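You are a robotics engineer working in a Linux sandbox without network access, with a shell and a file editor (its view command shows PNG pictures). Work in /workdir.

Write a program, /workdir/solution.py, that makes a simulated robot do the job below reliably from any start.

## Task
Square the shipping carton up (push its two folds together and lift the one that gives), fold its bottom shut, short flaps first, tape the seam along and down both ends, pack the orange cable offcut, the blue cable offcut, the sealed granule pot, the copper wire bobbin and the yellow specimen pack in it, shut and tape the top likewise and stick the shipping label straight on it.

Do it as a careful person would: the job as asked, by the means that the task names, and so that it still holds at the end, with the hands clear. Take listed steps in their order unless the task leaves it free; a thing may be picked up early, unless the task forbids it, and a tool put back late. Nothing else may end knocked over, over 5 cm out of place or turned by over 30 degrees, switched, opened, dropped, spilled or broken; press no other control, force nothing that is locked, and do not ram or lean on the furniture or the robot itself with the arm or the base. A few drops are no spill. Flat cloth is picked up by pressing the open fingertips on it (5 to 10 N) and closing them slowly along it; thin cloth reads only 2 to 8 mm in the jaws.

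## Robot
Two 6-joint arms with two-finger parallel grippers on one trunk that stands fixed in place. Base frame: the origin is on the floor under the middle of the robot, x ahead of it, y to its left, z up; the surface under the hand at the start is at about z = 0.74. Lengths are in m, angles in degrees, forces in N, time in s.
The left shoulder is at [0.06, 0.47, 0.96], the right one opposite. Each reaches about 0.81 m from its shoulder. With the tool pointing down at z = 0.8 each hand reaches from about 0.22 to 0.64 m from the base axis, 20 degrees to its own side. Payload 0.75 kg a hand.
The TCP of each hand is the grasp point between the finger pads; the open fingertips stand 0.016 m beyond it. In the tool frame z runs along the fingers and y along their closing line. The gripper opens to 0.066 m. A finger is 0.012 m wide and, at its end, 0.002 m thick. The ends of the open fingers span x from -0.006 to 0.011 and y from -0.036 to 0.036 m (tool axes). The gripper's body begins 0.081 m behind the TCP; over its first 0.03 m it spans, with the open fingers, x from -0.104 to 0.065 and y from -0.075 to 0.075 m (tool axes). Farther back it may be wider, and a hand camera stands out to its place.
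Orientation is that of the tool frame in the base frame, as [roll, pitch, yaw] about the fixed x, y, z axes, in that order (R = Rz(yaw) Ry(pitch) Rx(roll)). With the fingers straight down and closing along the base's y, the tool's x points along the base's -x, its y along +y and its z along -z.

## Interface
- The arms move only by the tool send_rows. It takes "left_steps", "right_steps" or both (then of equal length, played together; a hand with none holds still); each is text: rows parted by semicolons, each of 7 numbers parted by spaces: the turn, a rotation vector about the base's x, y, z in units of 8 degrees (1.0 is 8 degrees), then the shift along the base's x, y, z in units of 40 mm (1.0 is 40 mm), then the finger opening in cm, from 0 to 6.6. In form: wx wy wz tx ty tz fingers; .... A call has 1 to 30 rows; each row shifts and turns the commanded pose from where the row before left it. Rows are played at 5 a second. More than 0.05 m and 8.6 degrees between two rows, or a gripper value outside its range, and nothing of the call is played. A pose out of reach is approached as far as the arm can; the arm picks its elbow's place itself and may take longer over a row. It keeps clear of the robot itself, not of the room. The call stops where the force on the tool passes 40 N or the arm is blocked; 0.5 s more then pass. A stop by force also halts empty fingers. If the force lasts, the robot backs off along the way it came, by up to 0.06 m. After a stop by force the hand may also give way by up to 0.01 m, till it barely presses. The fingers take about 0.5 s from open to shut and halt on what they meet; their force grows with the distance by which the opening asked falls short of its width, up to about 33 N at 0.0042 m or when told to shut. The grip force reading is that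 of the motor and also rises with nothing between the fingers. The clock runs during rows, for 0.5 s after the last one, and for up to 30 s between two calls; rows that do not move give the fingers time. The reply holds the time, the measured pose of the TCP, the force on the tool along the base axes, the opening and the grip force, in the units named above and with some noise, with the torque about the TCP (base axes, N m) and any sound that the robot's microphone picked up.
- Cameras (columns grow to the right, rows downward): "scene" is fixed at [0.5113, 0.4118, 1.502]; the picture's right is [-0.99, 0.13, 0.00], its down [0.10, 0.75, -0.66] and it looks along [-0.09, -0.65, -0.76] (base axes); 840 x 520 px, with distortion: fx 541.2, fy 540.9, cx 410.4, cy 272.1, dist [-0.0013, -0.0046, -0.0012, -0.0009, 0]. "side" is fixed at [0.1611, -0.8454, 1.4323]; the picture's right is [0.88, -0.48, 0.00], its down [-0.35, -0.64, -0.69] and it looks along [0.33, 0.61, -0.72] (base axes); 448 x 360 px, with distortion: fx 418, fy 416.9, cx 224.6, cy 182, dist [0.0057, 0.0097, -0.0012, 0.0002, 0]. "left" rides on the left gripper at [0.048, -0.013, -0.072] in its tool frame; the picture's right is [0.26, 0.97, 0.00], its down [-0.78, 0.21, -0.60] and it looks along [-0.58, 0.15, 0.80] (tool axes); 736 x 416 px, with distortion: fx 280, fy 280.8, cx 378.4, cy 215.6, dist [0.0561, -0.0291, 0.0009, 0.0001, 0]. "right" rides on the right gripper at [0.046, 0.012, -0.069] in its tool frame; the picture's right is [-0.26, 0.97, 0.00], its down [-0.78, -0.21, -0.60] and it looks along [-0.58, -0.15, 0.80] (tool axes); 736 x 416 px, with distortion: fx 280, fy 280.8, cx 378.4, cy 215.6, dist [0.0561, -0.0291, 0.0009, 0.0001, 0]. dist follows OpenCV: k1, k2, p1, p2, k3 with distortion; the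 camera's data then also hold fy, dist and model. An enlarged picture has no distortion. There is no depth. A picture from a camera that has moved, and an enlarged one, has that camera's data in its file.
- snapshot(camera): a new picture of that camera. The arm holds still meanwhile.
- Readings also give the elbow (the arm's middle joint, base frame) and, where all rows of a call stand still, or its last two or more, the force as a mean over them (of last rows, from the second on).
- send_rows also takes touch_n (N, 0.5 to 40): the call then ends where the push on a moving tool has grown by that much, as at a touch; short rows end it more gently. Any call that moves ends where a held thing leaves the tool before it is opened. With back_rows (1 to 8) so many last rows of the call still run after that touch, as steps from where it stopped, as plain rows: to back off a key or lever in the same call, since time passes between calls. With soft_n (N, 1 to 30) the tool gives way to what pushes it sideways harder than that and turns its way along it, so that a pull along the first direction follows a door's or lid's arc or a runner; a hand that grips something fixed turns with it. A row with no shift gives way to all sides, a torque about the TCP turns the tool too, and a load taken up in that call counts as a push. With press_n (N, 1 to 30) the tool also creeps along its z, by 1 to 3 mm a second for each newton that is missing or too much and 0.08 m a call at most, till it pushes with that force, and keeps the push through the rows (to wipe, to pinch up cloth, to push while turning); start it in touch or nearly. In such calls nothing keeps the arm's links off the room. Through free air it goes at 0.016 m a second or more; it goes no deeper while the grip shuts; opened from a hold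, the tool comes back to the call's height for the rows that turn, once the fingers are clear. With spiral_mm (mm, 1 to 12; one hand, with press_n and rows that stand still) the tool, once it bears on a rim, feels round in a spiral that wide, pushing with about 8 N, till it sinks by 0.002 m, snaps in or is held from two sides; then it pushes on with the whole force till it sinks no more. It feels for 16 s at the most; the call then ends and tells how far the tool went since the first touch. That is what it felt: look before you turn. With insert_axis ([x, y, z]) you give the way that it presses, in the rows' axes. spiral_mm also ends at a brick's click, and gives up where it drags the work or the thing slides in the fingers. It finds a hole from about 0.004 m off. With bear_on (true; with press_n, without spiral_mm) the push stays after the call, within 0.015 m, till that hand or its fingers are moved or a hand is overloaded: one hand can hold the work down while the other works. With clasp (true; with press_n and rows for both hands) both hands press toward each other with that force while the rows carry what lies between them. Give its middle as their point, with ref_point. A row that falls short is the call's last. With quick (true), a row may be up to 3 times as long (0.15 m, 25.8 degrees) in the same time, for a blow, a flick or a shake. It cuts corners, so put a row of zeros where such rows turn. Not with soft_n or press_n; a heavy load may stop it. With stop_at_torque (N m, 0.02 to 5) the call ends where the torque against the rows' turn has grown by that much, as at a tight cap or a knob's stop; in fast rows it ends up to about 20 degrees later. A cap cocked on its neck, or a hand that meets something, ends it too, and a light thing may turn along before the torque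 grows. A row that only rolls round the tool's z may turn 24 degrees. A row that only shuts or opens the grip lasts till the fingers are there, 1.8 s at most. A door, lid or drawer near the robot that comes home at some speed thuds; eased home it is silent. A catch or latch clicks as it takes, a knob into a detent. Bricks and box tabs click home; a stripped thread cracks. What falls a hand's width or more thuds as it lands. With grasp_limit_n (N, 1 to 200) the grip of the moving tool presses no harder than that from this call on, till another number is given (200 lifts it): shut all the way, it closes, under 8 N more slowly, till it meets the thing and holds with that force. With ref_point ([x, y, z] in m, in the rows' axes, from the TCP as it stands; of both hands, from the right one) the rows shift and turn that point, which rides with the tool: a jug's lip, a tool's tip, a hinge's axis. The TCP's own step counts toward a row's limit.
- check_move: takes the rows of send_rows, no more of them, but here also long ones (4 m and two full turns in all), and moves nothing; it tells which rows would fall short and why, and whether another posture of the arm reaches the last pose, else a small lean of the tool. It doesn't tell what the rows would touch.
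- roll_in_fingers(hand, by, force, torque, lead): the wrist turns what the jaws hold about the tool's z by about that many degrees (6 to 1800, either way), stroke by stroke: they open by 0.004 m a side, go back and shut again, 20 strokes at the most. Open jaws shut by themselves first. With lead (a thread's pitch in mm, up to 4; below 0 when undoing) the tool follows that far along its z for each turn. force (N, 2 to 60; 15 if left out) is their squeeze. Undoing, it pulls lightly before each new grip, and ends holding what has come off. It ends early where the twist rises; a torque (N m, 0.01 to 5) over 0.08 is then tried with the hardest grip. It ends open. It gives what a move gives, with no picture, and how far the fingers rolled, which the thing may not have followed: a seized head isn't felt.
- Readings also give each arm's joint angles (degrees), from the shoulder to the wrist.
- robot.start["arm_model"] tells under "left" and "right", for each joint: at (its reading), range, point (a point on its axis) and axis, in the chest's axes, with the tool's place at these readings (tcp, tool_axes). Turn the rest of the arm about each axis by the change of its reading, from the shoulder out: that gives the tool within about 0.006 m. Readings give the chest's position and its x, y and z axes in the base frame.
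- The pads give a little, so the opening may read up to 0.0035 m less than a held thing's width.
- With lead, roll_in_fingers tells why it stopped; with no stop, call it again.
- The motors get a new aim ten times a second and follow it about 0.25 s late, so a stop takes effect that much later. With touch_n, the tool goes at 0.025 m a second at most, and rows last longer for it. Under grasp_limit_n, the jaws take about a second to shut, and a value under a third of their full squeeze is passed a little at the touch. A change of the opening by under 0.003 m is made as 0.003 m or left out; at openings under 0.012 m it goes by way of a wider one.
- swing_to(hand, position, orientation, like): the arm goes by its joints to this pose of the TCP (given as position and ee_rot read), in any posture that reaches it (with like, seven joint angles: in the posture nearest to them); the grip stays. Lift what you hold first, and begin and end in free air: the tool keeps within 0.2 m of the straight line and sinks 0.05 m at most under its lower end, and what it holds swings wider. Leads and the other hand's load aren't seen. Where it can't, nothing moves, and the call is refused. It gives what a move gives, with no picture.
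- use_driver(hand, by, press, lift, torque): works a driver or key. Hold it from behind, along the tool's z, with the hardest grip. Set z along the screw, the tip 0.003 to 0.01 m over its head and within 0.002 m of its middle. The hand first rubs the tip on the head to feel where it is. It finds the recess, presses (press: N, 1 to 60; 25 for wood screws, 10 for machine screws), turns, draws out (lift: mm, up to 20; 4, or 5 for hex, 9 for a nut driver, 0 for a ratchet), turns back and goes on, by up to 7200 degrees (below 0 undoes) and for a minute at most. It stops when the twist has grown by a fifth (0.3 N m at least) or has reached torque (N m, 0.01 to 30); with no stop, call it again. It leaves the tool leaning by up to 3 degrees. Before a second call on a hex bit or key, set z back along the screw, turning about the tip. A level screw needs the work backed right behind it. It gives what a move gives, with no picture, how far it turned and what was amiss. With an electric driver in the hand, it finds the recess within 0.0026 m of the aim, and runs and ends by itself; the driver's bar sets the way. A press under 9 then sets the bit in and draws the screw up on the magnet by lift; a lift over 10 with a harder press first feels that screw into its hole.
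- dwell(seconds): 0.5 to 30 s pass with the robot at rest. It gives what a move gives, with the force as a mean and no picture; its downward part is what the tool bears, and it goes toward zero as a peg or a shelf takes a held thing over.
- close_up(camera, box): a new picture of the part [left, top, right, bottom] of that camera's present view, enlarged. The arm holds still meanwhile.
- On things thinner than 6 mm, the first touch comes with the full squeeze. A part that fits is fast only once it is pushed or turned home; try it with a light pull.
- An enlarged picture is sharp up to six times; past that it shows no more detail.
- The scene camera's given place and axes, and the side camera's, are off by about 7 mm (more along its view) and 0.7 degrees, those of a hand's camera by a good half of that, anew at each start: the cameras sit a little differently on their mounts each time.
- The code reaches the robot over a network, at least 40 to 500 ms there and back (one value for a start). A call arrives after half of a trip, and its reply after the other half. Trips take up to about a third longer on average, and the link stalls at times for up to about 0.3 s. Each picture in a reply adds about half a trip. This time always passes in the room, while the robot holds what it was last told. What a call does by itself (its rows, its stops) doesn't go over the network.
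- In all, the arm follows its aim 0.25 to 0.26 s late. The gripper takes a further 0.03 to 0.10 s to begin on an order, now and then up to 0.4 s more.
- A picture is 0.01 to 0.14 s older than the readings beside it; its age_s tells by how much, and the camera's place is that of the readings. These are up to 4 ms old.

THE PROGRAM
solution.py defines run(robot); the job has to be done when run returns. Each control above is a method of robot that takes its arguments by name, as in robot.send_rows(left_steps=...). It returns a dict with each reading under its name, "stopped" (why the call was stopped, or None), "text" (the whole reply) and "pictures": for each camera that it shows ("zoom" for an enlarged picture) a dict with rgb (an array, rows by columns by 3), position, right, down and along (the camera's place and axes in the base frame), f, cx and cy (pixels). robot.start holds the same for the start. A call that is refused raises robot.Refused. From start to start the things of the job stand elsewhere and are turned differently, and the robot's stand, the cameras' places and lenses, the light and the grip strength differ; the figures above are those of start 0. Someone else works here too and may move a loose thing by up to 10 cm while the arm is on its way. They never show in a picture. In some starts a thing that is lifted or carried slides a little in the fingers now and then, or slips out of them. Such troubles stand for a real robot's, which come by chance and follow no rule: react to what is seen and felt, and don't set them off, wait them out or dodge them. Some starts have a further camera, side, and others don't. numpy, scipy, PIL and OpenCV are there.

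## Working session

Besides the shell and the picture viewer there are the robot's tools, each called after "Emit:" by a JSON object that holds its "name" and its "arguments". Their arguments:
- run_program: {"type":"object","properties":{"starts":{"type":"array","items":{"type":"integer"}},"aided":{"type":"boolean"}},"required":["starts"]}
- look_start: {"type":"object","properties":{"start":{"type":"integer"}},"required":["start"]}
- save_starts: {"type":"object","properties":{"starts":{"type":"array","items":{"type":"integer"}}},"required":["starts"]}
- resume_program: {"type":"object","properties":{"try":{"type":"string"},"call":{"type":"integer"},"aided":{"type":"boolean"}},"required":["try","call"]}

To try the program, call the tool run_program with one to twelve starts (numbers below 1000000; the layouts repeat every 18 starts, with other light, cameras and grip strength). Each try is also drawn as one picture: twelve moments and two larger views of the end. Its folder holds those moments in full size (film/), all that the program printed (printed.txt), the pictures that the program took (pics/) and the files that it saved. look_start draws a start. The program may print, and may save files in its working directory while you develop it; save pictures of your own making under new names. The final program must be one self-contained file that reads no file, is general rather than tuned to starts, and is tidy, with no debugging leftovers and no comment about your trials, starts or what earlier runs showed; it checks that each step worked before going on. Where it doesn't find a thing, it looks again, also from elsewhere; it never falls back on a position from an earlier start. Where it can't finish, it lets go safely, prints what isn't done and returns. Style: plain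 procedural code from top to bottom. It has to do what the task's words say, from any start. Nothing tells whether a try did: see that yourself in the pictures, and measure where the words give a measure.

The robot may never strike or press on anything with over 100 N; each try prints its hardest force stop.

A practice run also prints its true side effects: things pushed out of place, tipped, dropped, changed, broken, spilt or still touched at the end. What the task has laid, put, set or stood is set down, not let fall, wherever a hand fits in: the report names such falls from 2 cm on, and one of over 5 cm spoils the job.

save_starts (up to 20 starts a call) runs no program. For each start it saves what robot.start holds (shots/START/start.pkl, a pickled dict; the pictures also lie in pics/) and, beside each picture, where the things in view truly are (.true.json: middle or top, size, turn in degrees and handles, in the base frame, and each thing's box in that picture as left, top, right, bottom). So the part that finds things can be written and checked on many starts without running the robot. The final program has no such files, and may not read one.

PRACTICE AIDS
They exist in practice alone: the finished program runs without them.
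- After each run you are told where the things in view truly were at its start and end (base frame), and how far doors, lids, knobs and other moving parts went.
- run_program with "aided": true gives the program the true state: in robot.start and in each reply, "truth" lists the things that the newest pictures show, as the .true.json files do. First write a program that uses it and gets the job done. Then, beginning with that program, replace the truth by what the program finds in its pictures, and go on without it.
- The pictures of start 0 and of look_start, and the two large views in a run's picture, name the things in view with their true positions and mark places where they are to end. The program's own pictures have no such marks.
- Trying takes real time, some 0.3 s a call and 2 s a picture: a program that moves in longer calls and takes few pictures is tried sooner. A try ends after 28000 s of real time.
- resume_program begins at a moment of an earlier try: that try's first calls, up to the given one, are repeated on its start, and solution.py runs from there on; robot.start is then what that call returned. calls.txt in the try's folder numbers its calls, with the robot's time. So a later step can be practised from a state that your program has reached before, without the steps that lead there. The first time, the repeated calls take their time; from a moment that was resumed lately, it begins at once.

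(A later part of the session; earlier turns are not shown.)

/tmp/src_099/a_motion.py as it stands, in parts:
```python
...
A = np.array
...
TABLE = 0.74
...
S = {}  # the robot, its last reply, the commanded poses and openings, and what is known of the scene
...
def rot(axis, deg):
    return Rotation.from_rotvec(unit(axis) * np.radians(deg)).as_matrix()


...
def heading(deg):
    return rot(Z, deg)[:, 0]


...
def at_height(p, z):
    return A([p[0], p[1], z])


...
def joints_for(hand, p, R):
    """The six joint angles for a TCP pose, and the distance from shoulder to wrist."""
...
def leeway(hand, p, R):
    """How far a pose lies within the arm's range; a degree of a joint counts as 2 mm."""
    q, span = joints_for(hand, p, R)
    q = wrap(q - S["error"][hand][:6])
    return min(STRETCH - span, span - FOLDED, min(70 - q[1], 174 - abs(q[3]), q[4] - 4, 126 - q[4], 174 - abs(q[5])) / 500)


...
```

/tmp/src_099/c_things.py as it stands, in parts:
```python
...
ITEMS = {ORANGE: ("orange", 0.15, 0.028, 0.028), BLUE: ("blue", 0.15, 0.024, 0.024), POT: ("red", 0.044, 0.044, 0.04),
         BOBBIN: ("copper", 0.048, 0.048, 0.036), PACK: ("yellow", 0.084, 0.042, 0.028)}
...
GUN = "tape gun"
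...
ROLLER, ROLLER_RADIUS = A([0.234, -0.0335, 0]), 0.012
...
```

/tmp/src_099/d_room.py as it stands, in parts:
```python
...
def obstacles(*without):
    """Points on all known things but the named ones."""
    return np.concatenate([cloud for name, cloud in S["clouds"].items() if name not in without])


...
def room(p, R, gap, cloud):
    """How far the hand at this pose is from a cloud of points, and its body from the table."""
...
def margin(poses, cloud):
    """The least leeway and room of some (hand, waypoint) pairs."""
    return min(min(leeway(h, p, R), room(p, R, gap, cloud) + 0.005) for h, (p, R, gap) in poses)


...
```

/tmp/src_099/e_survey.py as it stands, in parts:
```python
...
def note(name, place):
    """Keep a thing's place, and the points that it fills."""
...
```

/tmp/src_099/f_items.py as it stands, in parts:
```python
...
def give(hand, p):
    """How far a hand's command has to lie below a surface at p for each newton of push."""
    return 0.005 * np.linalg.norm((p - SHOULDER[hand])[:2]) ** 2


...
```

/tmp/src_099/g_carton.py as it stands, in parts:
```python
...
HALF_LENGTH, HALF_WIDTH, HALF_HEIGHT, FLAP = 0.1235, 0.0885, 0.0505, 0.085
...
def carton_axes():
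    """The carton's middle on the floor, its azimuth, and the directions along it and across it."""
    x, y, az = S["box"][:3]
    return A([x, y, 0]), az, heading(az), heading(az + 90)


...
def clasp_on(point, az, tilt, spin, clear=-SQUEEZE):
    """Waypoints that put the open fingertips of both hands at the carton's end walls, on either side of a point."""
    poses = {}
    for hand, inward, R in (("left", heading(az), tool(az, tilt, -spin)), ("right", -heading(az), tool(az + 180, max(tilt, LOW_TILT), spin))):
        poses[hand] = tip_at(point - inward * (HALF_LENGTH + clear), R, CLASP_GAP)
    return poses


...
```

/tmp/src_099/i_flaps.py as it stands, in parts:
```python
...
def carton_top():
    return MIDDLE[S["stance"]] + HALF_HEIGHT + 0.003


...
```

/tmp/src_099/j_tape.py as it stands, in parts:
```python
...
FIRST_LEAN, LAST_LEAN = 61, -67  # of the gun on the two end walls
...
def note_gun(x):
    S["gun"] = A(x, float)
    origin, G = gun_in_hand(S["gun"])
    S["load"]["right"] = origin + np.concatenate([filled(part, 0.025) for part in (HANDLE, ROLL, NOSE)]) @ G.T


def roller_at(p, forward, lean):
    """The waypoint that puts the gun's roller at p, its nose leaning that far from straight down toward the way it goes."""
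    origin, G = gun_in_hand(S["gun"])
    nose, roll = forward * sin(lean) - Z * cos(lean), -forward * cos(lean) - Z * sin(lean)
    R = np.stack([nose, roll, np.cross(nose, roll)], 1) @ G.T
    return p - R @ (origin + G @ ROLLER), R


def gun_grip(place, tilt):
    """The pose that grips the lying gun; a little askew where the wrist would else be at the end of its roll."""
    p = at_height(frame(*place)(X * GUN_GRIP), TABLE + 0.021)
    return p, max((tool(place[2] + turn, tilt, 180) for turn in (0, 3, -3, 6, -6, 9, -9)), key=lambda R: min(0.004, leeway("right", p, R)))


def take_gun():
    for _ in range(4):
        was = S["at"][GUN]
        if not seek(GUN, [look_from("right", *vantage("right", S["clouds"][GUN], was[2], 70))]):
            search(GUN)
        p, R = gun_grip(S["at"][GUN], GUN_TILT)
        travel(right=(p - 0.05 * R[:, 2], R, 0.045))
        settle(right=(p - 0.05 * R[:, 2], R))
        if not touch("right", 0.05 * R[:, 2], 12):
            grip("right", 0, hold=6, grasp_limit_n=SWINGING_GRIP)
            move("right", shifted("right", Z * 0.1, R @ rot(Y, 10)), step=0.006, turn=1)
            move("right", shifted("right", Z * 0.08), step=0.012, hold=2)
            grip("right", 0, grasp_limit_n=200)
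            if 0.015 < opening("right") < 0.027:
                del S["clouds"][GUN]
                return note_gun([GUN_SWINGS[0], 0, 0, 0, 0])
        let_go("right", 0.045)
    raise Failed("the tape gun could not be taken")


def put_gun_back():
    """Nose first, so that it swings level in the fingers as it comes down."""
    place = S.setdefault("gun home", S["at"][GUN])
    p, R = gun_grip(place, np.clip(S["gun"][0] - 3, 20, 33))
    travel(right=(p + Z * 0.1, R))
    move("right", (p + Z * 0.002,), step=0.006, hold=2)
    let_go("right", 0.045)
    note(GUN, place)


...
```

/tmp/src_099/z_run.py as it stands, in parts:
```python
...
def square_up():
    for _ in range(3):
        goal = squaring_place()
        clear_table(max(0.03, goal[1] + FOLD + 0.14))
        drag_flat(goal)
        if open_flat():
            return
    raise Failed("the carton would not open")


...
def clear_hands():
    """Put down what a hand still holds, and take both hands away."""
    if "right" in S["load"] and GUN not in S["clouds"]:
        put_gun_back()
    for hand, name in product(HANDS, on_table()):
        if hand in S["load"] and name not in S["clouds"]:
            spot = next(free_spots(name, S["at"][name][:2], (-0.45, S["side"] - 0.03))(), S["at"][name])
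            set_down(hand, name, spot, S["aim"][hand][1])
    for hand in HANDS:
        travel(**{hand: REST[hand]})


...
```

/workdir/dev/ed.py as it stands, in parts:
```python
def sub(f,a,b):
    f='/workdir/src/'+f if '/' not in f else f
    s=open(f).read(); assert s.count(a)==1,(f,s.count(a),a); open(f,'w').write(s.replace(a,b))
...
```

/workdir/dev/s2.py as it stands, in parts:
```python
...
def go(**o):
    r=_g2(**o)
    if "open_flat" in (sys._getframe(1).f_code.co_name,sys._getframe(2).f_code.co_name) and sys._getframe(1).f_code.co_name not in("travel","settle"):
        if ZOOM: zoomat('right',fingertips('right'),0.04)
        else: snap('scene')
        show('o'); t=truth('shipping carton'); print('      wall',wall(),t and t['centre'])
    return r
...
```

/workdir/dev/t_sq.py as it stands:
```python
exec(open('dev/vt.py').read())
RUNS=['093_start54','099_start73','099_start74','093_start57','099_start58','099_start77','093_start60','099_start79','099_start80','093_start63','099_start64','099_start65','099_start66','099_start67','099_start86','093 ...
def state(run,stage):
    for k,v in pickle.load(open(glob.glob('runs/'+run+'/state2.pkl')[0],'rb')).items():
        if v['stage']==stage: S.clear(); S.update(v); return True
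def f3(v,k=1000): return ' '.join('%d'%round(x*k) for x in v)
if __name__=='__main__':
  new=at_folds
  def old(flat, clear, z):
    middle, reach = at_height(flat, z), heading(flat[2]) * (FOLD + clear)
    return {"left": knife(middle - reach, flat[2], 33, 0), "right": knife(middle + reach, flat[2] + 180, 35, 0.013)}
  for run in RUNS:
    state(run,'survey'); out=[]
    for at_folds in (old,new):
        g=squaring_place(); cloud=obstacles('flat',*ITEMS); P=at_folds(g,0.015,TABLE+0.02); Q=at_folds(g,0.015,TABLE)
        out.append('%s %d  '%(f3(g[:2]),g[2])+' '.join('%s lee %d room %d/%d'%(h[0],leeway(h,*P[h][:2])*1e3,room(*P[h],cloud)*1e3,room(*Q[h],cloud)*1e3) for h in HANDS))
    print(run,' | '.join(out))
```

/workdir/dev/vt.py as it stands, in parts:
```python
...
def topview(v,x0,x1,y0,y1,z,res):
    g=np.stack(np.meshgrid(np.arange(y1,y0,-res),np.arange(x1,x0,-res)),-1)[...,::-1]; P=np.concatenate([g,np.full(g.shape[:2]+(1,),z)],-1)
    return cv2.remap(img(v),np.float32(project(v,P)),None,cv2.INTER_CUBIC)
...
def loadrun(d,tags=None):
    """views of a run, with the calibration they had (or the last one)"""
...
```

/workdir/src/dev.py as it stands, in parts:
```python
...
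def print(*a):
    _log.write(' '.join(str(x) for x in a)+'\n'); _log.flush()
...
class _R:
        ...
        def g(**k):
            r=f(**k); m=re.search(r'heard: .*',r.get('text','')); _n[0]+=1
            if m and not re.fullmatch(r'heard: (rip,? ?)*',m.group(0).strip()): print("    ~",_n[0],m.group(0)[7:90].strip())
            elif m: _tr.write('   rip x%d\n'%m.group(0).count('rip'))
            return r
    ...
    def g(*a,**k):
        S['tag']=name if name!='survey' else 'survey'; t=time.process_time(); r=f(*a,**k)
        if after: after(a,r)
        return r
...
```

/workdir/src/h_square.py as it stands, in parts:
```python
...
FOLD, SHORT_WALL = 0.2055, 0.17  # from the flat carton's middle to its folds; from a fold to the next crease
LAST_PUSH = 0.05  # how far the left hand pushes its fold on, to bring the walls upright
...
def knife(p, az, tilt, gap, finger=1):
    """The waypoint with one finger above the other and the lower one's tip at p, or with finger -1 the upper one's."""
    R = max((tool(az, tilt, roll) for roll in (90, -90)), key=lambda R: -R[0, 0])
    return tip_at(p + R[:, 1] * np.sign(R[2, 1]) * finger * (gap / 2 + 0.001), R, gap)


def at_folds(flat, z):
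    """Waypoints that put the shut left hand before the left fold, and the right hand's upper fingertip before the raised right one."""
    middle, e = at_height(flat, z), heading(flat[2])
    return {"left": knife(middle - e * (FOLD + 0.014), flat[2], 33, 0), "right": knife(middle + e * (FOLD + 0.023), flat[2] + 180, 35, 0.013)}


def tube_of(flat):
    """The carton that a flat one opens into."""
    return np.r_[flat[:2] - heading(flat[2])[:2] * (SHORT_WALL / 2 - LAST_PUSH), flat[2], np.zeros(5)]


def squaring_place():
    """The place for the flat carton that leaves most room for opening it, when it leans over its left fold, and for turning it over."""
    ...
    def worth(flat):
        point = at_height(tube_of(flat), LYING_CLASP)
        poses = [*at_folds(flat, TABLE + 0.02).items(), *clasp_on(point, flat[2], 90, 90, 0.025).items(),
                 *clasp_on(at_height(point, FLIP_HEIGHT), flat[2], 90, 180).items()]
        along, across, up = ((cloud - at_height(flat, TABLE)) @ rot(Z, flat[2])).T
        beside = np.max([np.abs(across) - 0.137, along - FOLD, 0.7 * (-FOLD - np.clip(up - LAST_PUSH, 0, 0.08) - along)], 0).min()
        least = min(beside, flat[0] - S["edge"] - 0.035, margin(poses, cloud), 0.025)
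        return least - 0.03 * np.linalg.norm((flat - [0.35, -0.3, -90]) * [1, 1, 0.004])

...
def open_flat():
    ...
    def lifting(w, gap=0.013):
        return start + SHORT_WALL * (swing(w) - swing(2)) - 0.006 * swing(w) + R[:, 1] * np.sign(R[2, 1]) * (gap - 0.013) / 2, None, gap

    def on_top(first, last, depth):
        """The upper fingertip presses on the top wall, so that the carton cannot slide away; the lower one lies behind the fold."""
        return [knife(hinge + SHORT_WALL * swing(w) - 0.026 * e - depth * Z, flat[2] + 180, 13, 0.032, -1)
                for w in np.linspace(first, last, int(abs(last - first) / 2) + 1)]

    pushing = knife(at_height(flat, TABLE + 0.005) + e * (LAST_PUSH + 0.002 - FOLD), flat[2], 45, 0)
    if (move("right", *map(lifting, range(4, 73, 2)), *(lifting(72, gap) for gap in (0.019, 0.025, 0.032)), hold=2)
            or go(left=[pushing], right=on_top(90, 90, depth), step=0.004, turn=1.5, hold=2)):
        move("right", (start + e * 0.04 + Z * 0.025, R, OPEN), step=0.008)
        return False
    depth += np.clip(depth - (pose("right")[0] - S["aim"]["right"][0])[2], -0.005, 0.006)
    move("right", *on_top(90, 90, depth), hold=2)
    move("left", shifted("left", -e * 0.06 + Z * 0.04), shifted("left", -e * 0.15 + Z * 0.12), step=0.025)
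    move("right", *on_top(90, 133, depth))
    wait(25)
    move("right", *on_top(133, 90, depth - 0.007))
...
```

```bash
cd /workdir && ls runs/099_start64/pics | head; python3 - <<'E'
exec(open('dev/t_sq.py').read().split("if __name__")[0])
for i,run in enumerate(RUNS):
    state(run,'survey'); print(i,run,'gun',f3(S['at'][GUN][:2]),int(S['at'][GUN][2]),'lab',f3(S['at']['label'][:2]),int(S['at']['label'][2]),'edge %.3f side %.3f'%(S['edge'],S['side']),S['at'].get('leaflet'),'flat',f3(S['at']['flat'][:2]),int(S['at']['flat'][2]))
E
sed -n 95,217p src/c_things.py
```

```text
000_left.json
000_left.png
000_right.json
000_right.png
000_scene.json
000_scene.png
000_side.json
000_side.png
004_right.json
004_right.png
0 093_start54 gun 379 -765 16 lab 563 -51 0 edge 0.258 side 0.348 None flat 451 -362 -112
1 099_start73 gun 391 -653 29 lab 552 81 -23 edge 0.210 side 0.456 None flat 373 -256 -104
2 099_start74 gun 439 -612 2 lab 569 6 -6 edge 0.254 side 0.396 None flat 462 -307 -99
3 093_start57 gun 487 -519 0 lab 593 142 -13 edge 0.254 side 0.544 None flat 364 -166 -89
4 099_start58 gun 392 -576 -16 lab 554 36 4 edge 0.210 side 0.448 None flat 423 -267 -69
5 099_start77 gun 399 -505 -2 lab 561 151 -8 edge 0.202 side 0.548 None flat 426 -178 -94
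6 093_start60 gun 365 -563 9 lab 557 97 -1 edge 0.250 side 0.496 None flat 435 -201 -90
7 099_start79 gun 441 -764 20 lab 591 -74 -2 edge 0.302 side 0.348 None flat 435 -375 -89
8 099_start80 gun 381 -673 18 lab 558 -17 -1 edge 0.254 side 0.396 None flat 454 -346 -70
9 093_start63 gun 336 -662 -13 lab 532 -6 -26 edge 0.202 side 0.348 None flat 430 -350 -82
10 099_start64 gun 330 -505 -17 lab 434 138 5 edge 0.178 side 0.548 None flat 308 -189 -70
11 099_start65 gun 352 -707 27 lab 497 60 -23 edge 0.202 side 0.396 None flat 418 -307 -85
12 099_start66 gun 407 -515 0 lab 467 168 -7 edge 0.206 side 0.544 None flat 426 -158 -80
13 099_start67 gun 311 -663 -10 lab 482 3 -14 edge 0.182 side 0.404 [ 0.51 -0.34  3.  ] flat 265 -319 -84
14 099_start86 gun 374 -660 10 lab 561 1 0 edge 0.258 side 0.400 None flat 444 -297 -89
15 093_start69 gun 443 -718 -4 lab 609 -99 18 edge 0.258 side 0.348 None flat 389 -370 -73
16 099_start70 gun 473 -688 10 lab 568 23 33 edge 0.254 side 0.400 None flat 443 -298 -86
17 093_start71 gun 436 -557 15 lab 559 76 -8 edge 0.250 side 0.492 None flat 384 -210 -78
    half = int(np.abs(A(pattern)[:, :4]).max() * 1.42 / cell) + 1
    offsets = np.mgrid[-half:half + 1, -half:half + 1].transpose(1, 2, 0) * cell
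    for az in azimuths:
        x, y = (offsets @ rot(Z, az)[:2, :2]).transpose(2, 0, 1)
        owner = np.max([(k + 1) * ((x >= a) & (x <= b) & (y >= c) & (y <= d)) for k, (a, b, c, d, _) in enumerate(pattern)], 0)
        kernel = (np.r_[0, A(pattern)[:, 4]] / np.maximum(1, np.bincount(owner.ravel(), minlength=len(pattern) + 1)))[owner]
        scores = cv2.filter2D(votes, -1, np.float32(kernel), borderType=cv2.BORDER_CONSTANT)
        at = np.unravel_index(np.argmax(scores), scores.shape)
        best = max(best, (scores[at], *grid[at][:2], az))
    return A(best[1:]), best[0]


def patch(length, width, rim):
    return [(-length / 2 - rim, length / 2 + rim, -width / 2 - rim, width / 2 + rim, -0.3), (-length / 2, length / 2, -width / 2, width / 2, 0.7)]


def refine(views, shape, rough, least=12, share=0.5):
    """Fit a shape's place on the table from a rough one; None unless most of its outline agrees."""
    x, _, agree = fit(views, shape, rough, (0.015, 0.015, 10), (14, 8, 5, 3))
    return x if agree[:, 0].sum() >= max(least, share * agree[:, 1].sum()) else None


def find_flat(views):
    grid = plan_grid((0.1, 0.68), (-0.7, 0.2), TABLE + 0.008, 0.006)
    rough, score = best_place(votes_for(views, "card", grid), grid, patch(0.41, 0.27, 0.03), range(-135, -44, 3))
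    return rough if score > 0.3 else None


def item_corners(name):
    _, length, width, height = ITEMS[name]
    if "cable" in name:
        return drum(width / 2, (-length / 2, length / 2))[:, ::-1] + Z * height / 2
    return drum(width / 2, (0, height)) if length == width else block((-length / 2, length / 2), (-width / 2, width / 2), (0, height))


def item_shape(name):
    colour, _, _, height = ITEMS[name]
    parts = [(colour, drum(0.022, (0.03, 0.04)) if name == POT else item_corners(name))] * (name != BOBBIN)
    if name in TAGS:
        parts.append(("white", block(*A(TAGS[name])[:, None] * [-0.5, 0.5], (height,))))
    return lambda x: [(colour, [frame(*x)(corners)]) for colour, corners in parts]


def find_item(views, name, x_range, y_range):
    """An item's x, y and azimuth, or None."""
    colour, length, width, height = ITEMS[name]
    grid = plan_grid(x_range, y_range, TABLE + height * (0.5 if "cable" in name else 1), 0.003)
    if name in TAGS:
        votes, (length, width) = tag_votes(views, name, grid), TAGS[name]
    else:
        votes = cv2.morphologyEx(votes_for(views, colour, grid), cv2.MORPH_CLOSE, np.ones((9, 9) if name == POT else (1, 1)))
    if "label" in S["at"]:
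        votes[(np.abs((grid - at_height(S["at"]["label"], 0)) @ rot(Z, S["at"]["label"][2]) - X * 0.015)[..., :2] < (0.075, 0.062)).all(2)] = -1
    for _ in range(10):
        rough, score = best_place(votes, grid, patch(length, width, 0.012), range(-90, 90, 180 if name == POT else 6))
        place = refine(views, item_shape(name), rough, least=8, share=0.7 if name == BOBBIN else 0.55) if score > 0.15 else None
        if place is not None:
            return place
        votes[np.linalg.norm(grid[..., :2] - rough[:2], axis=2) < 0.025] = -1
    return None


def tag_votes(views, name, grid):
    """Votes for white, where the item's own colour lies near and no other item's right beside it."""
    votes = np.nan_to_num(np.clip(spread_out(views, grid, lambda view: 2 * above_table(view) - 1), -1, 1), nan=-0.5)
    own = np.max([votes_for([view], ITEMS[name][0], grid) for view in views], 0)
    other = np.max([votes_for(views, colour, grid) for colour in {"red", "yellow", "card"} - {ITEMS[name][0], name == PACK and "card"}], 0)
    return np.where((cv2.dilate(own, np.ones((25, 25))) > 0.3) & (cv2.dilate(other, np.ones((7, 7))) < 0.3), votes, np.float32(-1))


def above_table(view):
    """How much whiter than the table each pixel is."""
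    return view["white"] - np.median(view["white"][(view["bright"] > 0.55) & (view["strength"] < 0.08)])


def label_shape(x):
    length, width, height = LABEL
    return [("white", [frame(*x, height)(block((-length / 2, length / 2), (-width / 2, width / 2), (0,)))]),
            ("dull", [frame(*x)(FEEDER)])]


def find_label(views):
    """The middle of the label on its feeder, and the azimuth from its free end to its far end."""
    grid = plan_grid((0.3, 0.75), (-0.25, 0.35), LABEL[2], 0.003)
    votes = np.nan_to_num(np.clip(spread_out(views, grid, lambda view: view["white"] + 0.5), -1, 1))
    rough, score = best_place(votes, grid, [(-0.024, 0.082, -0.057, 0.057, -0.5), (-0.055, 0.057, -0.038, 0.038, 0.5)], range(-45, 46, 3))
    return refine(views, label_shape, rough) if score > 0.3 else None


def gun_shape(x):
    place = frame(*x, GUN_HEIGHT)
    return [("red", [place(HANDLE)]), ("red", [place(HUB)])]


def find_gun(views):
    grid = plan_grid((0.15, 0.8), (-0.9, -0.3), TABLE + 0.048, 0.004)
    pattern = [(-0.07, 0.08, -0.03, 0.03, -0.2), (-0.058, 0.07, -0.011, 0.011, 0.4), (0.1, 0.16, -0.004, 0.056, 0.4)]
    rough, score = best_place(votes_for(views, "red", grid), grid, pattern, range(-60, 61, 3))
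    return refine(views, gun_shape, rough) if score > 0.3 else None


def filled(corners, cell=0.012):
    """Points all over an upright convex thing, from its corners."""
    hull = np.float32(corners[cv2.convexHull(np.float32(corners[:, :2]), returnPoints=False)[:, 0], :2])
    low, high = corners.min(0), corners.max(0)
    rim = np.concatenate([np.linspace(a, b, int(np.linalg.norm(b - a) / cell) + 1, endpoint=False) for a, b in zip(hull, np.roll(hull, -1, 0))])
    inner = [p for p in plan_grid((low[0], high[0]), (low[1], high[1]), 0, cell).reshape(-1, 3)[:, :2] if cv2.pointPolygonTest(hull, tuple(p), False) > 0]
    sides = [np.c_[rim, np.full(len(rim), z)] for z in np.linspace(high[2], low[2], int((high[2] - low[2]) / cell) + 1, endpoint=False)]
    return np.concatenate([*sides, np.c_[np.reshape(inner, (-1, 2)), np.full(len(inner), high[2])]])


def find_table(views):
    """The x of the table's near edge, the y of its left edge, and the leaflet's foot (x, y, azimuth) or None."""
    grid = plan_grid((0.15, 0.72), (-0.8, 0.62), TABLE, 0.004)
    level = spread_out(views, grid, above_table)
    warm = spread_out(views, grid, lambda view: np.log((view["rgb"][..., 0] + 0.04) / (view["rgb"][..., 1] + 0.04)))
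    bare = (np.abs(level) < 0.7) & (np.abs(warm - np.nanmedian(warm[40:90])) < 0.03)
    rows, columns = bare[:, 25:260].mean(1), bare[40:].mean(0)
    near = grid[max(k for k in range(45) if k < 5 or rows[k - 3:k].max() < 0.15), 0, 0]
    left = grid[0, min(k for k in range(250, len(columns)) if k > len(columns) - 4 or columns[k:k + 3].max() < 0.15), 1]
    paper = np.float32(np.where(bare, -1, np.nan_to_num(warm) > 0.025))
    leaflet, score = best_place(paper[75:, 25:240], grid[75:, 25:240], [(-0.025, 0, -0.2, 0.2, -0.5), (0.001, 0.05, -0.2, 0.2, 0.5)], range(-21, 22, 3))
    return near, left, leaflet if score > 0.55 else None
```

View /workdir/runs/099_start64/pics/000_scene.png

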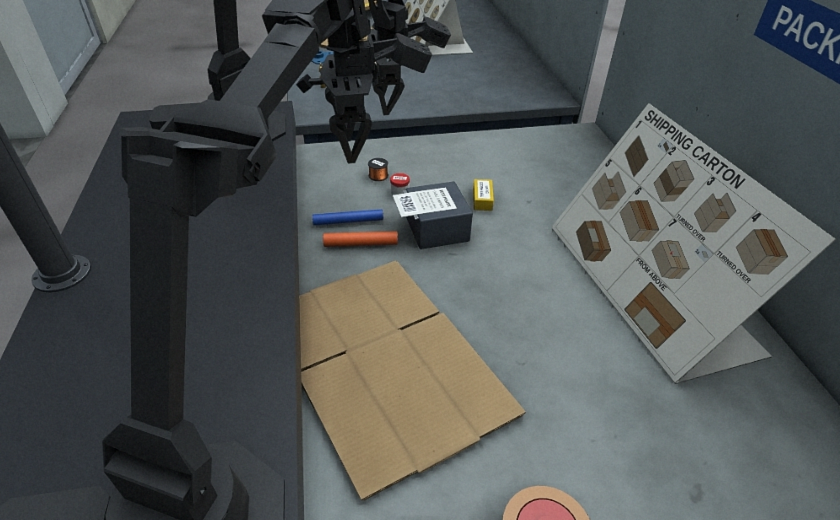

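```bash
cd /workdir && python3 - <<'E'
exec(open('dev/vt.py').read())
ims=[]
for r in ('099_start64','093_start54'):
    V=loadrun(r,['survey']); v=[v for v in V if v['camera']=='right'][5]
    ims.append(topview(v,0.1,0.8,-1.15,-0.25,TABLE,0.002))
cv2.imwrite('/tmp/m.png',np.hstack(ims))
E
```

```text
(no output)
```

View /tmp/m.png

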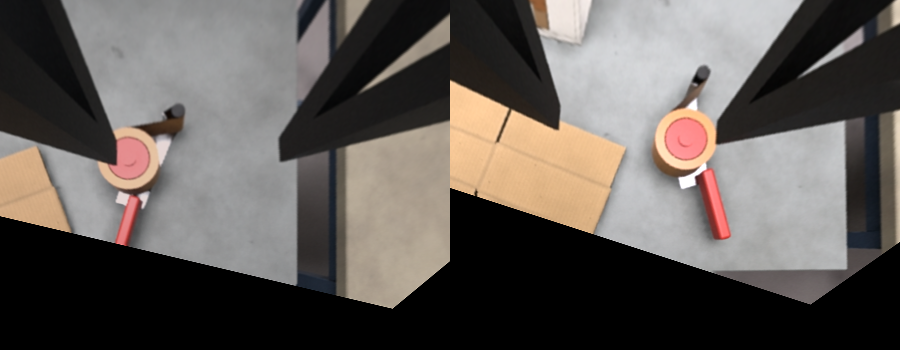

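```bash
cd /workdir && cat dev/ed.py && python3 - <<'E'
exec(open('dev/ed.py').read())
sub('h_square.py','''def tube_of(flat):''','''def pushing(flat):
    """The left hand's waypoint when it has pushed its fold on."""
    return knife(at_height(flat, TABLE + 0.005) + heading(flat[2]) * (LAST_PUSH + 0.002 - FOLD), flat[2], 45, 0)


def tube_of(flat):''')
sub('h_square.py','''        poses = [*at_folds(flat, TABLE + 0.02).items(), *clasp_on(point, flat[2], 90, 90, 0.025).items(),
''','''        poses = [*at_folds(flat, TABLE).items(), ("left", pushing(flat)), *clasp_on(point, flat[2], 90, 90, 0.025).items(),
''')
sub('h_square.py','''    pushing = knife(at_height(flat, TABLE + 0.005) + e * (LAST_PUSH + 0.002 - FOLD), flat[2], 45, 0)
''','')
sub('h_square.py','go(left=[pushing],','go(left=[pushing(flat)],')
sub('j_tape.py','''def put_gun_back():
    """Nose first, so that it swings level in the fingers as it comes down."""
    place = S.setdefault("gun home", S["at"][GUN])
''','''def put_gun_down(aside=0):
    """Lay it where it was found, or to the right of there; nose first, so that it swings level in the fingers as it comes down."""
    place = S.setdefault("gun home", S["at"][GUN]) - Y * aside
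''')
sub('j_tape.py','put_gun_back()','put_gun_down()')
sub('z_run.py','put_gun_back()','put_gun_down()')
sub('z_run.py','''        goal = squaring_place()
''','''        goal = squaring_place()
        if margin(at_folds(goal, TABLE).items(), S["clouds"][GUN]) < 0.009:
            take_gun()
            put_gun_down(0.08)
            goal = squaring_place()
''')
E
cat > dev/t_sq3.py <<'E'
exec(open('dev/t_sq.py').read().split("if __name__")[0])
def rep(g):
    out=[]
    P=[*at_folds(g,TABLE).items(),('left',pushing(g))]
    cloud=obstacles('flat',*ITEMS)
    along, across, up = ((cloud - at_height(g, TABLE)) @ rot(Z, g[2])).T
    beside = np.max([np.abs(across) - 0.137, along - FOLD, 0.7 * (-FOLD - np.clip(up - LAST_PUSH, 0, 0.08) - along)], 0).min()
    return '%s %d beside %d '%(f3(g[:2]),g[2],beside*1e3)+' '.join('%s lee %d room %d'%(h[0],leeway(h,*p[:2])*1e3,room(*p,cloud)*1e3) for h,p in P)+' gun %d'%(margin(P[:2],S['clouds'][GUN])*1e3)
for i,run in enumerate(RUNS):
    state(run,'survey'); g=squaring_place(); print(i,rep(g))
    if margin(at_folds(g, TABLE).items(), S["clouds"][GUN]) < 0.009:
        note(GUN,S['at'][GUN]-Y*0.08); print('   moved',rep(squaring_place()),'grip lee',leeway('right',*gun_grip(S['at'][GUN],25)),leeway('right',*gun_grip(S['at'][GUN],33)))
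E
time python3 dev/t_sq3.py
```

```text
def sub(f,a,b):
    f='/workdir/src/'+f if '/' not in f else f
    s=open(f).read(); assert s.count(a)==1,(f,s.count(a),a); open(f,'w').write(s.replace(a,b))
def between(f,a,b,new):
    f='/workdir/src/'+f if '/' not in f else f
    s=open(f).read(); i=s.index(a); j=s.index(b,i) if b else len(s); open(f,'w').write(s[:i]+new+s[j:])
0 340 -300 -90 beside 28 l lee 35 room 31 r lee 80 room 31 l lee 20 room 13 gun 35
1 350 -270 -96 beside 21 l lee 34 room 18 r lee 87 room 14 l lee 19 room 13 gun 19
2 340 -290 -93 beside 21 l lee 34 room 31 r lee 84 room 13 l lee 19 room 13 gun 18
3 340 -290 -87 beside 18 l lee 41 room 31 r lee 78 room 31 l lee 26 room 13 gun 36
4 370 -200 -81 beside 21 l lee 31 room 31 r lee 73 room 16 l lee 32 room 13 gun 21
5 360 -220 -99 beside 20 l lee 40 room 24 r lee 76 room 12 l lee 27 room 13 gun 17
6 340 -160 -90 beside 22 l lee 40 room 31 r lee 73 room 13 l lee 46 room 13 gun 18
7 360 -290 -90 beside 35 l lee 34 room 31 r lee 78 room 31 l lee 19 room 13 gun 34
8 330 -270 -90 beside 22 l lee 45 room 31 r lee 84 room 13 l lee 31 room 13 gun 18
9 340 -290 -87 beside 18 l lee 41 room 31 r lee 79 room 14 l lee 26 room 13 gun 19
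10 350 -220 -84 beside 15 l lee 28 room -6 r lee 78 room -6 l lee 28 room 12 gun -1
   moved 340 -240 -84 beside 8 l lee 28 room 1 r lee 79 room 0 l lee 25 room 13 gun 5 grip lee 0.006267844681440408 0.009286292727861906
11 340 -310 -87 beside 19 l lee 36 room 22 r lee 77 room 8 l lee 20 room 13 gun 13
12 330 -280 -90 beside 17 l lee 43 room 31 r lee 83 room 8 l lee 28 room 13 gun 13
13 330 -300 -87 beside 8 l lee 38 room 0 r lee 79 room 8 l lee 24 room 1 gun 13
14 340 -290 -93 beside 19 l lee 35 room 31 r lee 84 room 16 l lee 20 room 13 gun 21
15 340 -300 -90 beside 32 l lee 35 room 31 r lee 81 room 31 l lee 20 room 13 gun 35
16 340 -300 -90 beside 32 l lee 35 room 31 r lee 80 room 31 l lee 20 room 13 gun 35
17 340 -290 -90 beside 24 l lee 38 room 31 r lee 80 room 14 l lee 23 room 13 gun 19
real	2m0.026s
user	1m59.635s
sys	0m0.346s
```

```bash
cd /workdir && cat > dev/t_sq4.py <<'E'
exec(open('dev/t_sq3.py').read().split("for i,run")[0])
for i in (10,13):
    state(RUNS[i],'survey'); g0=S['at'][GUN]
    for d in (0.12,0.15):
        note(GUN,g0-Y*d); print(i,d,rep(squaring_place()))
        print('    ',[(a,int(1e3*leeway('right',*gun_grip(at_height(g0-Y*d,a),25))),int(joints_for('right',*gun_grip(at_height(g0-Y*d,a),25))[0][5])) for a in range(-50,40,10)])
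E
time python3 dev/t_sq4.py
```

```text
10 0.12 350 -250 -84 beside 16 l lee 31 room 8 r lee 77 room 8 l lee 27 room 13 gun 13
     [(-50, 8, -67), (-40, 5, -67), (-30, 0, -61), (-20, 5, 67), (-10, 8, 67), (0, 16, 67), (10, 25, 66), (20, 33, 63), (30, 42, 59)]
10 0.15 350 -270 -84 beside 16 l lee 34 room 24 r lee 75 room 13 l lee 27 room 13 gun 18
     [(-50, 4, -81), (-40, 4, -82), (-30, 3, 82), (-20, 6, 81), (-10, 12, 78), (0, 21, 74), (10, 30, 70), (20, 39, 65), (30, 48, 61)]
13 0.12 330 -340 -87 beside 9 l lee 27 room 4 r lee 75 room 31 l lee 9 room 13 gun 27
     [(-50, 15, 162), (-40, 18, 140), (-30, 25, 118), (-20, 34, 104), (-10, 44, 93), (0, 54, 85), (10, 63, 77), (20, 73, 70), (30, 74, 64)]
13 0.15 330 -340 -87 beside 9 l lee 27 room 4 r lee 75 room 31 l lee 9 room 13 gun 27
     [(-50, 7, 168), (-40, 25, 141), (-30, 32, 121), (-20, 41, 107), (-10, 51, 96), (0, 60, 87), (10, 70, 79), (20, 69, 72), (30, 68, 65)]
real	0m36.159s
user	0m35.051s
sys	0m0.154s
```

```bash
cd /workdir && python3 - <<'E'
exec(open('dev/ed.py').read())
sub('j_tape.py','''def put_gun_down(aside=0):
    """Lay it where it was found, or to the right of there; nose first, so that it swings level in the fingers as it comes down."""
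    place = S.setdefault("gun home", S["at"][GUN]) - Y * aside
''','''def put_gun_down(place):
    """Nose first, so that it swings level in the fingers as it comes down."""
''')
sub('j_tape.py','''                del S["clouds"][GUN]
''','''                del S["clouds"][GUN]
                S.setdefault("gun home", S["at"][GUN])
''')
sub('j_tape.py','put_gun_down()','put_gun_down(S["gun home"])')
sub('z_run.py','put_gun_down()','put_gun_down(S["gun home"])')
sub('z_run.py','put_gun_down(0.08)','put_gun_down(A([S["gun home"][0], S["gun home"][1] - 0.15, 10]))')
E
grep "GUN" runs/099_start*/log.txt | cut -c1-110; cat > dev/t_wp.py <<'E'
exec(open('dev/t_sq.py').read().split("if __name__")[0])
def path(box,stance,swing):
    S['box']=np.r_[box,0,90,90,50,50]; S['stance']=stance; note_gun([swing,0,0,0,0.])
    centre, az, e, n = carton_axes()
    top, wall = at_height(centre, carton_top()), HALF_LENGTH + ROLLER_RADIUS
    def roller(along, up, lean, press=0):
        p = top + e * along + Z * up
        return roller_at(p - press * give("right", p) * (1.3 * Z + 0.3 * n), -e, lean)
    pts=[(wall+.02,-.04,FIRST_LEAN),(wall-.02,-.046,FIRST_LEAN),(wall,.04,50),(.104,.012,0,14),(-.04,.012,0,14),(-.118,.012,-5,14),(-.125,.03,-10),(-wall-.014,.015,LAST_LEAN),(-wall+.02,-.055,LAST_LEAN),(-wall-.03,-.045,-50),(-wall-.04,.08,-25)]
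    return [roller(*p) for p in pts]
if __name__=='__main__':
  state('099_start67','longs'); print(S['box'],S['at']['leaflet']); cloud=obstacles('carton',GUN,*ITEMS); tree=cKDTree(cloud)
  for stance in('bottom up','upright'):
    for box in ([.35,-.17,-47],[.32,-.17,-47],[.30,-.17,-47],[.33,-.17,-57],[.33,-.17,-67],[.35,-.17,-67],[.35,-.17,-77],[.31,-.17,-57],[.31,-.14,-57]):
        for swing in (47,):
            P=path(box,stance,swing)
            print(stance,box,'lee',[int(leeway('right',*p)*1000) for p in P],'room',[int(1e3*room(*p,0.02,cloud)) for p in P[:3]],'gun',[int(1e3*tree.query(p+S['load']['right']@R.T)[0].min()) for p,R in P])
E
python3 dev/t_wp.py
```

```text
runs/099_start58/log.txt:  GUN 199 47 0 -3 0 -3 34/56 grip 31.9
runs/099_start58/log.txt:  GUN 536 47 0 -1 0 -2 45/80 grip 31.7
runs/099_start65/log.txt:  GUN 178 47 0 -5 0 2 27/63 grip 32.7
runs/099_start65/log.txt:  GUN 237 48 0 -2 0 -2 24/57 grip 32.8
runs/099_start65/log.txt:  GUN 581 46 0 -1 0 -1 37/67 grip 32.7
runs/099_start66/log.txt:  GUN 191 46 0 0 0 1 36/58 grip 23.1
runs/099_start66/log.txt:  GUN 569 46 0 -2 0 1 45/79 grip 23.2
runs/099_start67/log.txt:  GUN 206 47 0 0 0 -4 33/58 grip 31.1
runs/099_start67/log.txt:  GUN 274 48 0 -1 0 -4 34/71 grip 30.9
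runs/099_start70/log.txt:  GUN 167 47 0 0 0 -3 28/59 grip 33.1
runs/099_start70/log.txt:  GUN 532 47 0 1 0 -2 37/71 grip 33.1
runs/099_start73/log.txt:  GUN 184 47 0 -4 0 -4 36/60 grip 32.6
runs/099_start73/log.txt:  GUN 519 47 0 -3 0 -3 41/81 grip 32.8
runs/099_start74/log.txt:  GUN 171 47 0 0 0 -7 31/58 grip 25.7
runs/099_start74/log.txt:  GUN 537 48 0 -2 0 -6 38/83 grip 25.9
runs/099_start77/log.txt:  GUN 186 50 0 -4 0 -3 36/67 grip 32.6
runs/099_start77/log.txt:  GUN 557 49 0 -5 0 -2 52/84 grip 32.3
runs/099_start79/log.txt:  GUN 216 48 0 -1 0 -1 30/62 grip 32.6
runs/099_start79/log.txt:  GUN 559 50 0 -4 0 2 36/72 grip 32.9
runs/099_start80/log.txt:  GUN 155 46 0 -3 0 -4 33/57 grip 28.7
runs/099_start80/log.txt:  GUN 557 47 0 -2 0 -5 40/67 grip 28.5
runs/099_start86/log.txt:  GUN 172 47 0 -1 0 -5 30/55 grip 32.9
runs/099_start86/log.txt:  GUN 517 48 0 -2 0 -3 38/83 grip 33.0
[  0.35  -0.16 -47.78  -0.53  88.94  89.4   54.46  52.44] [ 0.51 -0.34  3.  ]
bottom up [0.35, -0.17, -47] lee [54, 65, 71, 93, 86, 100, 121, 37, 60, 67, 45] room [7, 17, 64] gun [19, 36, 89, 136, 140, 98, 125, 109, 62, 55, 158]
bottom up [0.32, -0.17, -47] lee [65, 75, 73, 92, 88, 105, 117, 31, 55, 62, 44] room [21, 33, 82] gun [44, 61, 113, 161, 117, 82, 113, 95, 47, 33, 155]
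bottom up [0.3, -0.17, -47] lee [70, 79, 74, 92, 90, 109, 113, 26, 51, 58, 43] room [28, 38, 91] gun [60, 77, 130, 178, 103, 77, 108, 90, 37, 28, 155]
bottom up [0.33, -0.17, -57] lee [81, 89, 85, 88, 94, 115, 106, -20, 22, 12, 7] room [42, 52, 100] gun [70, 83, 138, 171, 127, 94, 123, 107, 63, 54, 159]
bottom up [0.33, -0.17, -67] lee [90, 98, 96, 90, 106, 114, 82, -70, -27, -35, -27] room [86, 89, 100] gun [109, 117, 174, 183, 132, 105, 133, 119, 81, 74, 166]
bottom up [0.35, -0.17, -67] lee [91, 99, 97, 88, 102, 118, 78, -69, -27, -35, -29] room [75, 70, 100] gun [93, 101, 158, 175, 148, 120, 146, 133, 97, 93, 175]
bottom up [0.35, -0.17, -77] lee [98, 107, 106, 97, 116, 102, 52, -116, -74, -80, -64] room [100, 100, 100] gun [133, 135, 195, 186, 150, 127, 154, 140, 99, 105, 190]
bottom up [0.31, -0.17, -57] lee [81, 89, 85, 89, 97, 119, 102, -23, 19, 10, 7] room [57, 63, 100] gun [87, 100, 155, 179, 113, 83, 115, 98, 51, 38, 155]
bottom up [0.31, -0.14, -57] lee [87, 95, 93, 87, 99, 121, 89, -51, -9, -18, -16] room [55, 63, 100] gun [86, 99, 153, 178, 111, 81, 115, 98, 51, 39, 156]
upright [0.35, -0.17, -47] lee [38, 47, 79, 64, 54, 73, 95, 47, 44, 64, 94] room [-22, -10, 38] gun [3, 3, 43, 90, 117, 65, 69, 41, 21, 6, 81]
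upright [0.32, -0.17, -47] lee [47, 55, 85, 63, 57, 79, 101, 44, 42, 62, 89] room [-8, 3, 51] gun [7, 15, 67, 115, 87, 36, 43, 26, 4, 3, 74]
upright [0.3, -0.17, -47] lee [53, 61, 86, 62, 59, 83, 105, 41, 41, 60, 85] room [0, 11, 63] gun [15, 32, 84, 132, 67, 17, 30, 15, 2, 2, 74]
upright [0.33, -0.17, -57] lee [63, 69, 97, 56, 65, 91, 114, -6, 19, 29, 53] room [17, 26, 76] gun [25, 39, 92, 125, 102, 60, 66, 44, 25, 14, 82]
upright [0.33, -0.17, -67] lee [78, 82, 108, 58, 80, 106, 114, -57, -23, -19, 14] room [59, 56, 100] gun [66, 76, 128, 146, 107, 77, 83, 64, 52, 45, 96]
upright [0.35, -0.17, -67] lee [74, 79, 109, 56, 76, 102, 117, -57, -23, -20, 12] room [47, 42, 93] gun [47, 58, 112, 129, 126, 97, 103, 80, 71, 65, 110]
upright [0.35, -0.17, -77] lee [89, 92, 118, 67, 92, 118, 96, -105, -70, -66, -24] room [75, 71, 100] gun [96, 101, 149, 151, 118, 93, 99, 93, 93, 88, 133]
upright [0.31, -0.17, -57] lee [67, 73, 97, 57, 69, 95, 118, -9, 18, 27, 53] room [27, 36, 85] gun [41, 55, 109, 142, 82, 41, 48, 32, 9, 4, 76]
upright [0.31, -0.14, -57] lee [70, 75, 105, 55, 71, 98, 121, -39, -8, -2, 27] room [29, 35, 84] gun [40, 54, 107, 140, 81, 40, 49, 31, 12, 7, 76]
```

```bash
cd /workdir && cat src/l_label.py src/k_pack.py
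```

```text
# ---------------------------------------------------------------- the label

PINCH, LABEL_TILT = A([-0.045, 0.016, 0]), 82  # where on its free end it is pinched, from the side
BESIDE_SEAM = 0.041


def pinching(place, z, way, gap):
    """The waypoint at which the left hand pinches a label at this place and height; way is the hand's turn against it, and its roll."""
    return tip_at(frame(*place, z)(PINCH), tool(place[2] + way[0], LABEL_TILT, way[1]), gap)


def label_place():
    centre, az, e, n = carton_axes()
    return np.r_[(centre - 0.02 * e + BESIDE_SEAM * n)[:2], az]


def held_label(x, way):
    """The three parts of the pinched label in the tool frame, from how far it has slid and turned there, and how far it droops."""
    p, R, _ = pinching(np.zeros(3), 0, way, 0)
    level = R.T @ tool(way[0], 90, way[1])
    corner, parts = frame(*x[:3], 0)(-X * LABEL[0] / 2 - PINCH), []
    for droop in (0, x[3], x[3] + x[4]):
        piece = block((0, LABEL[0] / 3), (-LABEL[1] / 2, LABEL[1] / 2), (0,)) @ (rot(Z, x[2]) @ rot(Y, droop)).T + corner
        corner = piece[2:].mean(0)
        parts.append(piece @ R @ level + TIP * Z)
    return parts


def take_label():
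    """Pinch the label's free end, peel it off the feeder and hold it over the carton. Gives the way it is held and how it lies in the fingers."""
    for _ in range(4):
        travel(right=REST["right"])
        if not seek("label", [look_from("left", *vantage("left", S["clouds"]["label"], None, 60))]):
            search("label")
        place, goal, cloud = S["at"]["label"], label_place(), obstacles("label")
        way = max(product((-55, -45, -63, -35), (90, -90)), key=lambda way: min(0.012, margin(
            [("left", pinching(at, z, way, 0.024)) for at, z in ((place, LABEL[2]), (goal, carton_top() + 0.03))], cloud)))
        p, R, gap = pinching(place, LABEL[2] + 0.002, way, 0.024)
        if travel(left=(p - 0.04 * R[:, 2], R, gap)):
            continue
        settle(left=(p - 0.04 * R[:, 2], R))
        move("left", (p,), step=0.008, hold=1)
        grip("left", 0, hold=4)
        move("left", *((p + Z * up - heading(place[2]) * back,) for up, back in ((0.012, 0.003), (0.027, 0.011), (0.047, 0.03), (0.1, 0.05))), step=0.006)
        hanging = A([0, 0, 0, 30, 15])
        S["load"]["left"] = np.concatenate(held_label(hanging, way))
        travel(left=pinching(goal, carton_top() + 0.075, way, 0))
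        p, R = pose("left")
        for turn, slope in ((0, 70), (-40, 60), (30, 55)):
            view = look_from("right", *vantage("right", p + S["load"]["left"] @ R.T, goal[2] + 150 + turn, slope))
            x, _, agree = fit([view], lambda x: [("white", [p + part @ R.T for part in held_label(x, way)])], hanging, (0.006, 0.006, 8, 10, 10), (24, 16, 10, 6, 4, 3))
            if agree[0, 0] > max(20, 0.45 * agree[0, 1]):
                return way, x
        del S["load"]["left"]
        if not seek("label", [look_from("right", *vantage("right", S["clouds"]["label"], None, 60))]):
            return way, hanging
    raise Failed("the label could not be peeled off the feeder")


def stick_label():
    """Lay the label beside the seam, far end first, and press it down all over."""
    way, held = take_label()
    goal, top, e = label_place(), carton_top() - 0.004, heading(S["box"][2])
    hand_at = np.r_[(frame(*goal)(PINCH) - rot(Z, goal[2] - held[2]) @ (PINCH + np.r_[held[:2], 0]))[:2], goal[2] - held[2]]

    def lowered(along, up, gap=0):
        return pinching(hand_at + along * e, top + up, way, gap)

    def pressing(along, press, gap=0.052):
        p = at_height(goal, top) + along * e
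        return tip_at(p + Z * (-press * give("right", p) if press else 0.014), tool(goal[2] + 180, 20), gap)

    def dab(*alongs, gap=0.052):
        move("right", *(pressing(along, press, gap) for along in alongs for press in (0, 9, 9, 9, 0)), step=0.007)

    settle(left=lowered(0.018, 0.075)[:2])
    move("left", lowered(0.016, 0.05), lowered(0.008, 0.033), lowered(0, 0.015), step=0.004, hold=1)
    p, R, gap = pressing(0.044, 0)
    travel(right=(p + Z * 0.04, R, gap))
    dab(0.044, 0.028)
    move("right", pressing(0.006, 0), pressing(0.006, 9), step=0.007, hold=2)
    move("left", lowered(0, 0.02, 0.012), hold=3)
    move("left", shifted("left", -0.05 * S["aim"]["left"][1][:, 2]), step=0.005)
    let_go("left")
    dab(0.006, -0.012, -0.03, -0.046)
    dab(-0.046, -0.02, 0.01, 0.04, gap=0.02)
    move("right", shifted("right", Z * 0.08))


def check_label():
    see_carton(loose=1)
    goal, top = label_place(), carton_top() - 0.004
    sheet = block(*A(LABEL[:2])[:, None] * [-0.5, 0.5], (0,))
    for hand, az in (("right", 80), ("left", -75), ("right", 40)):
        view = look_from(hand, *vantage(hand, frame(*goal, top)(sheet), az, 65))
        place = refine([view], lambda x: [("white", [frame(*x, top)(sheet)])], goal)
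        if place is not None and abs(place[2] - goal[2]) < 6:
            return
    raise Failed("the label does not lie straight on the carton")


# ---------------------------------------------------------------- packing

FLOOR = TABLE + 0.006
# where each item goes: along the carton, across it and above its floor, and the hand's tilt and lean;
# the two tall ones stand on each other in the middle, clear of the short flaps
PACKING = {ORANGE: (-0.024, 0.047, 0, 0, 23), BLUE: (-0.024, -0.047, 0, 0, -23), POT: (0.002, 0, -0.003, 0, 0),
           BOBBIN: (0.002, 0, 0.037, 0, 0), PACK: (-0.071, 0, 0, -13, 0)}


def way_in(name, aside):
    """Waypoints over the carton, just above its flaps, between them, and with the held item in its place; the hand enters in the middle."""
    centre, az, e, n = carton_axes()
    along, across, up, tilt, lean = PACKING[name]
    entering, placing = tool(az, 1.5 * tilt), rot(e, lean) @ tool(az, tilt)
    p = holding_at(name, centre + e * along + n * aside, entering, FLOOR)
    end = holding_at(name, centre + e * along + n * across, placing, FLOOR + up)
    return (p + Z * 0.21, entering), (p + Z * (0.135 + up / 2), entering), (p + Z * (0.055 + up / 3), entering), (end + Z * 0.014, placing)


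def put_in(name):
    """Lower the item that the right hand holds into the carton and let go; true if it got there."""
    for aside in (0, -0.006, 0.006, -0.012, 0.012):
        travel(right=way_in(name, aside)[0])
        see_carton(["left"], 5)
        over, above, between, low = way_in(name, aside)
        if not has("right", name):
            break
        move("right", over, above, step=0.015)
        settle(right=above)
        for point in (between, low):
            move("right", point, step=0.008, turn=3)
            if pose("right")[0][2] > point[0][2] + 0.009:
                break
        else:
            touch("right", -Z * 0.015, 12)
            there = has("right", name)
            let_go("right", item_gap(name), Z * 0.045)
            move("right", above, over, step=0.02)
            return there
        move("right", between, over, step=0.02)
    if has("right", name):
        raise Failed("the %s would not go into the carton" % name)
    let_go("right", OPEN, Z * 0.02)
    return False


def pack(name):
    """The left hand passes an item to the right one, which reaches into the carton."""
    tilts = [PACKING[name][3]]
    for _ in range(8):
        R = next(holds("right", name, S["at"][name], obstacles(name), tilts), None)
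        if R is None:
            travel(right=REST["right"])
            hand_over(name, "left", "right", tilts)
            continue
        travel(left=REST["left"])
        if take("right", name, R):
            if put_in(name):
                return S["packed"].append(name)
            search(name)
    raise Failed("the %s could not be packed" % name)
```

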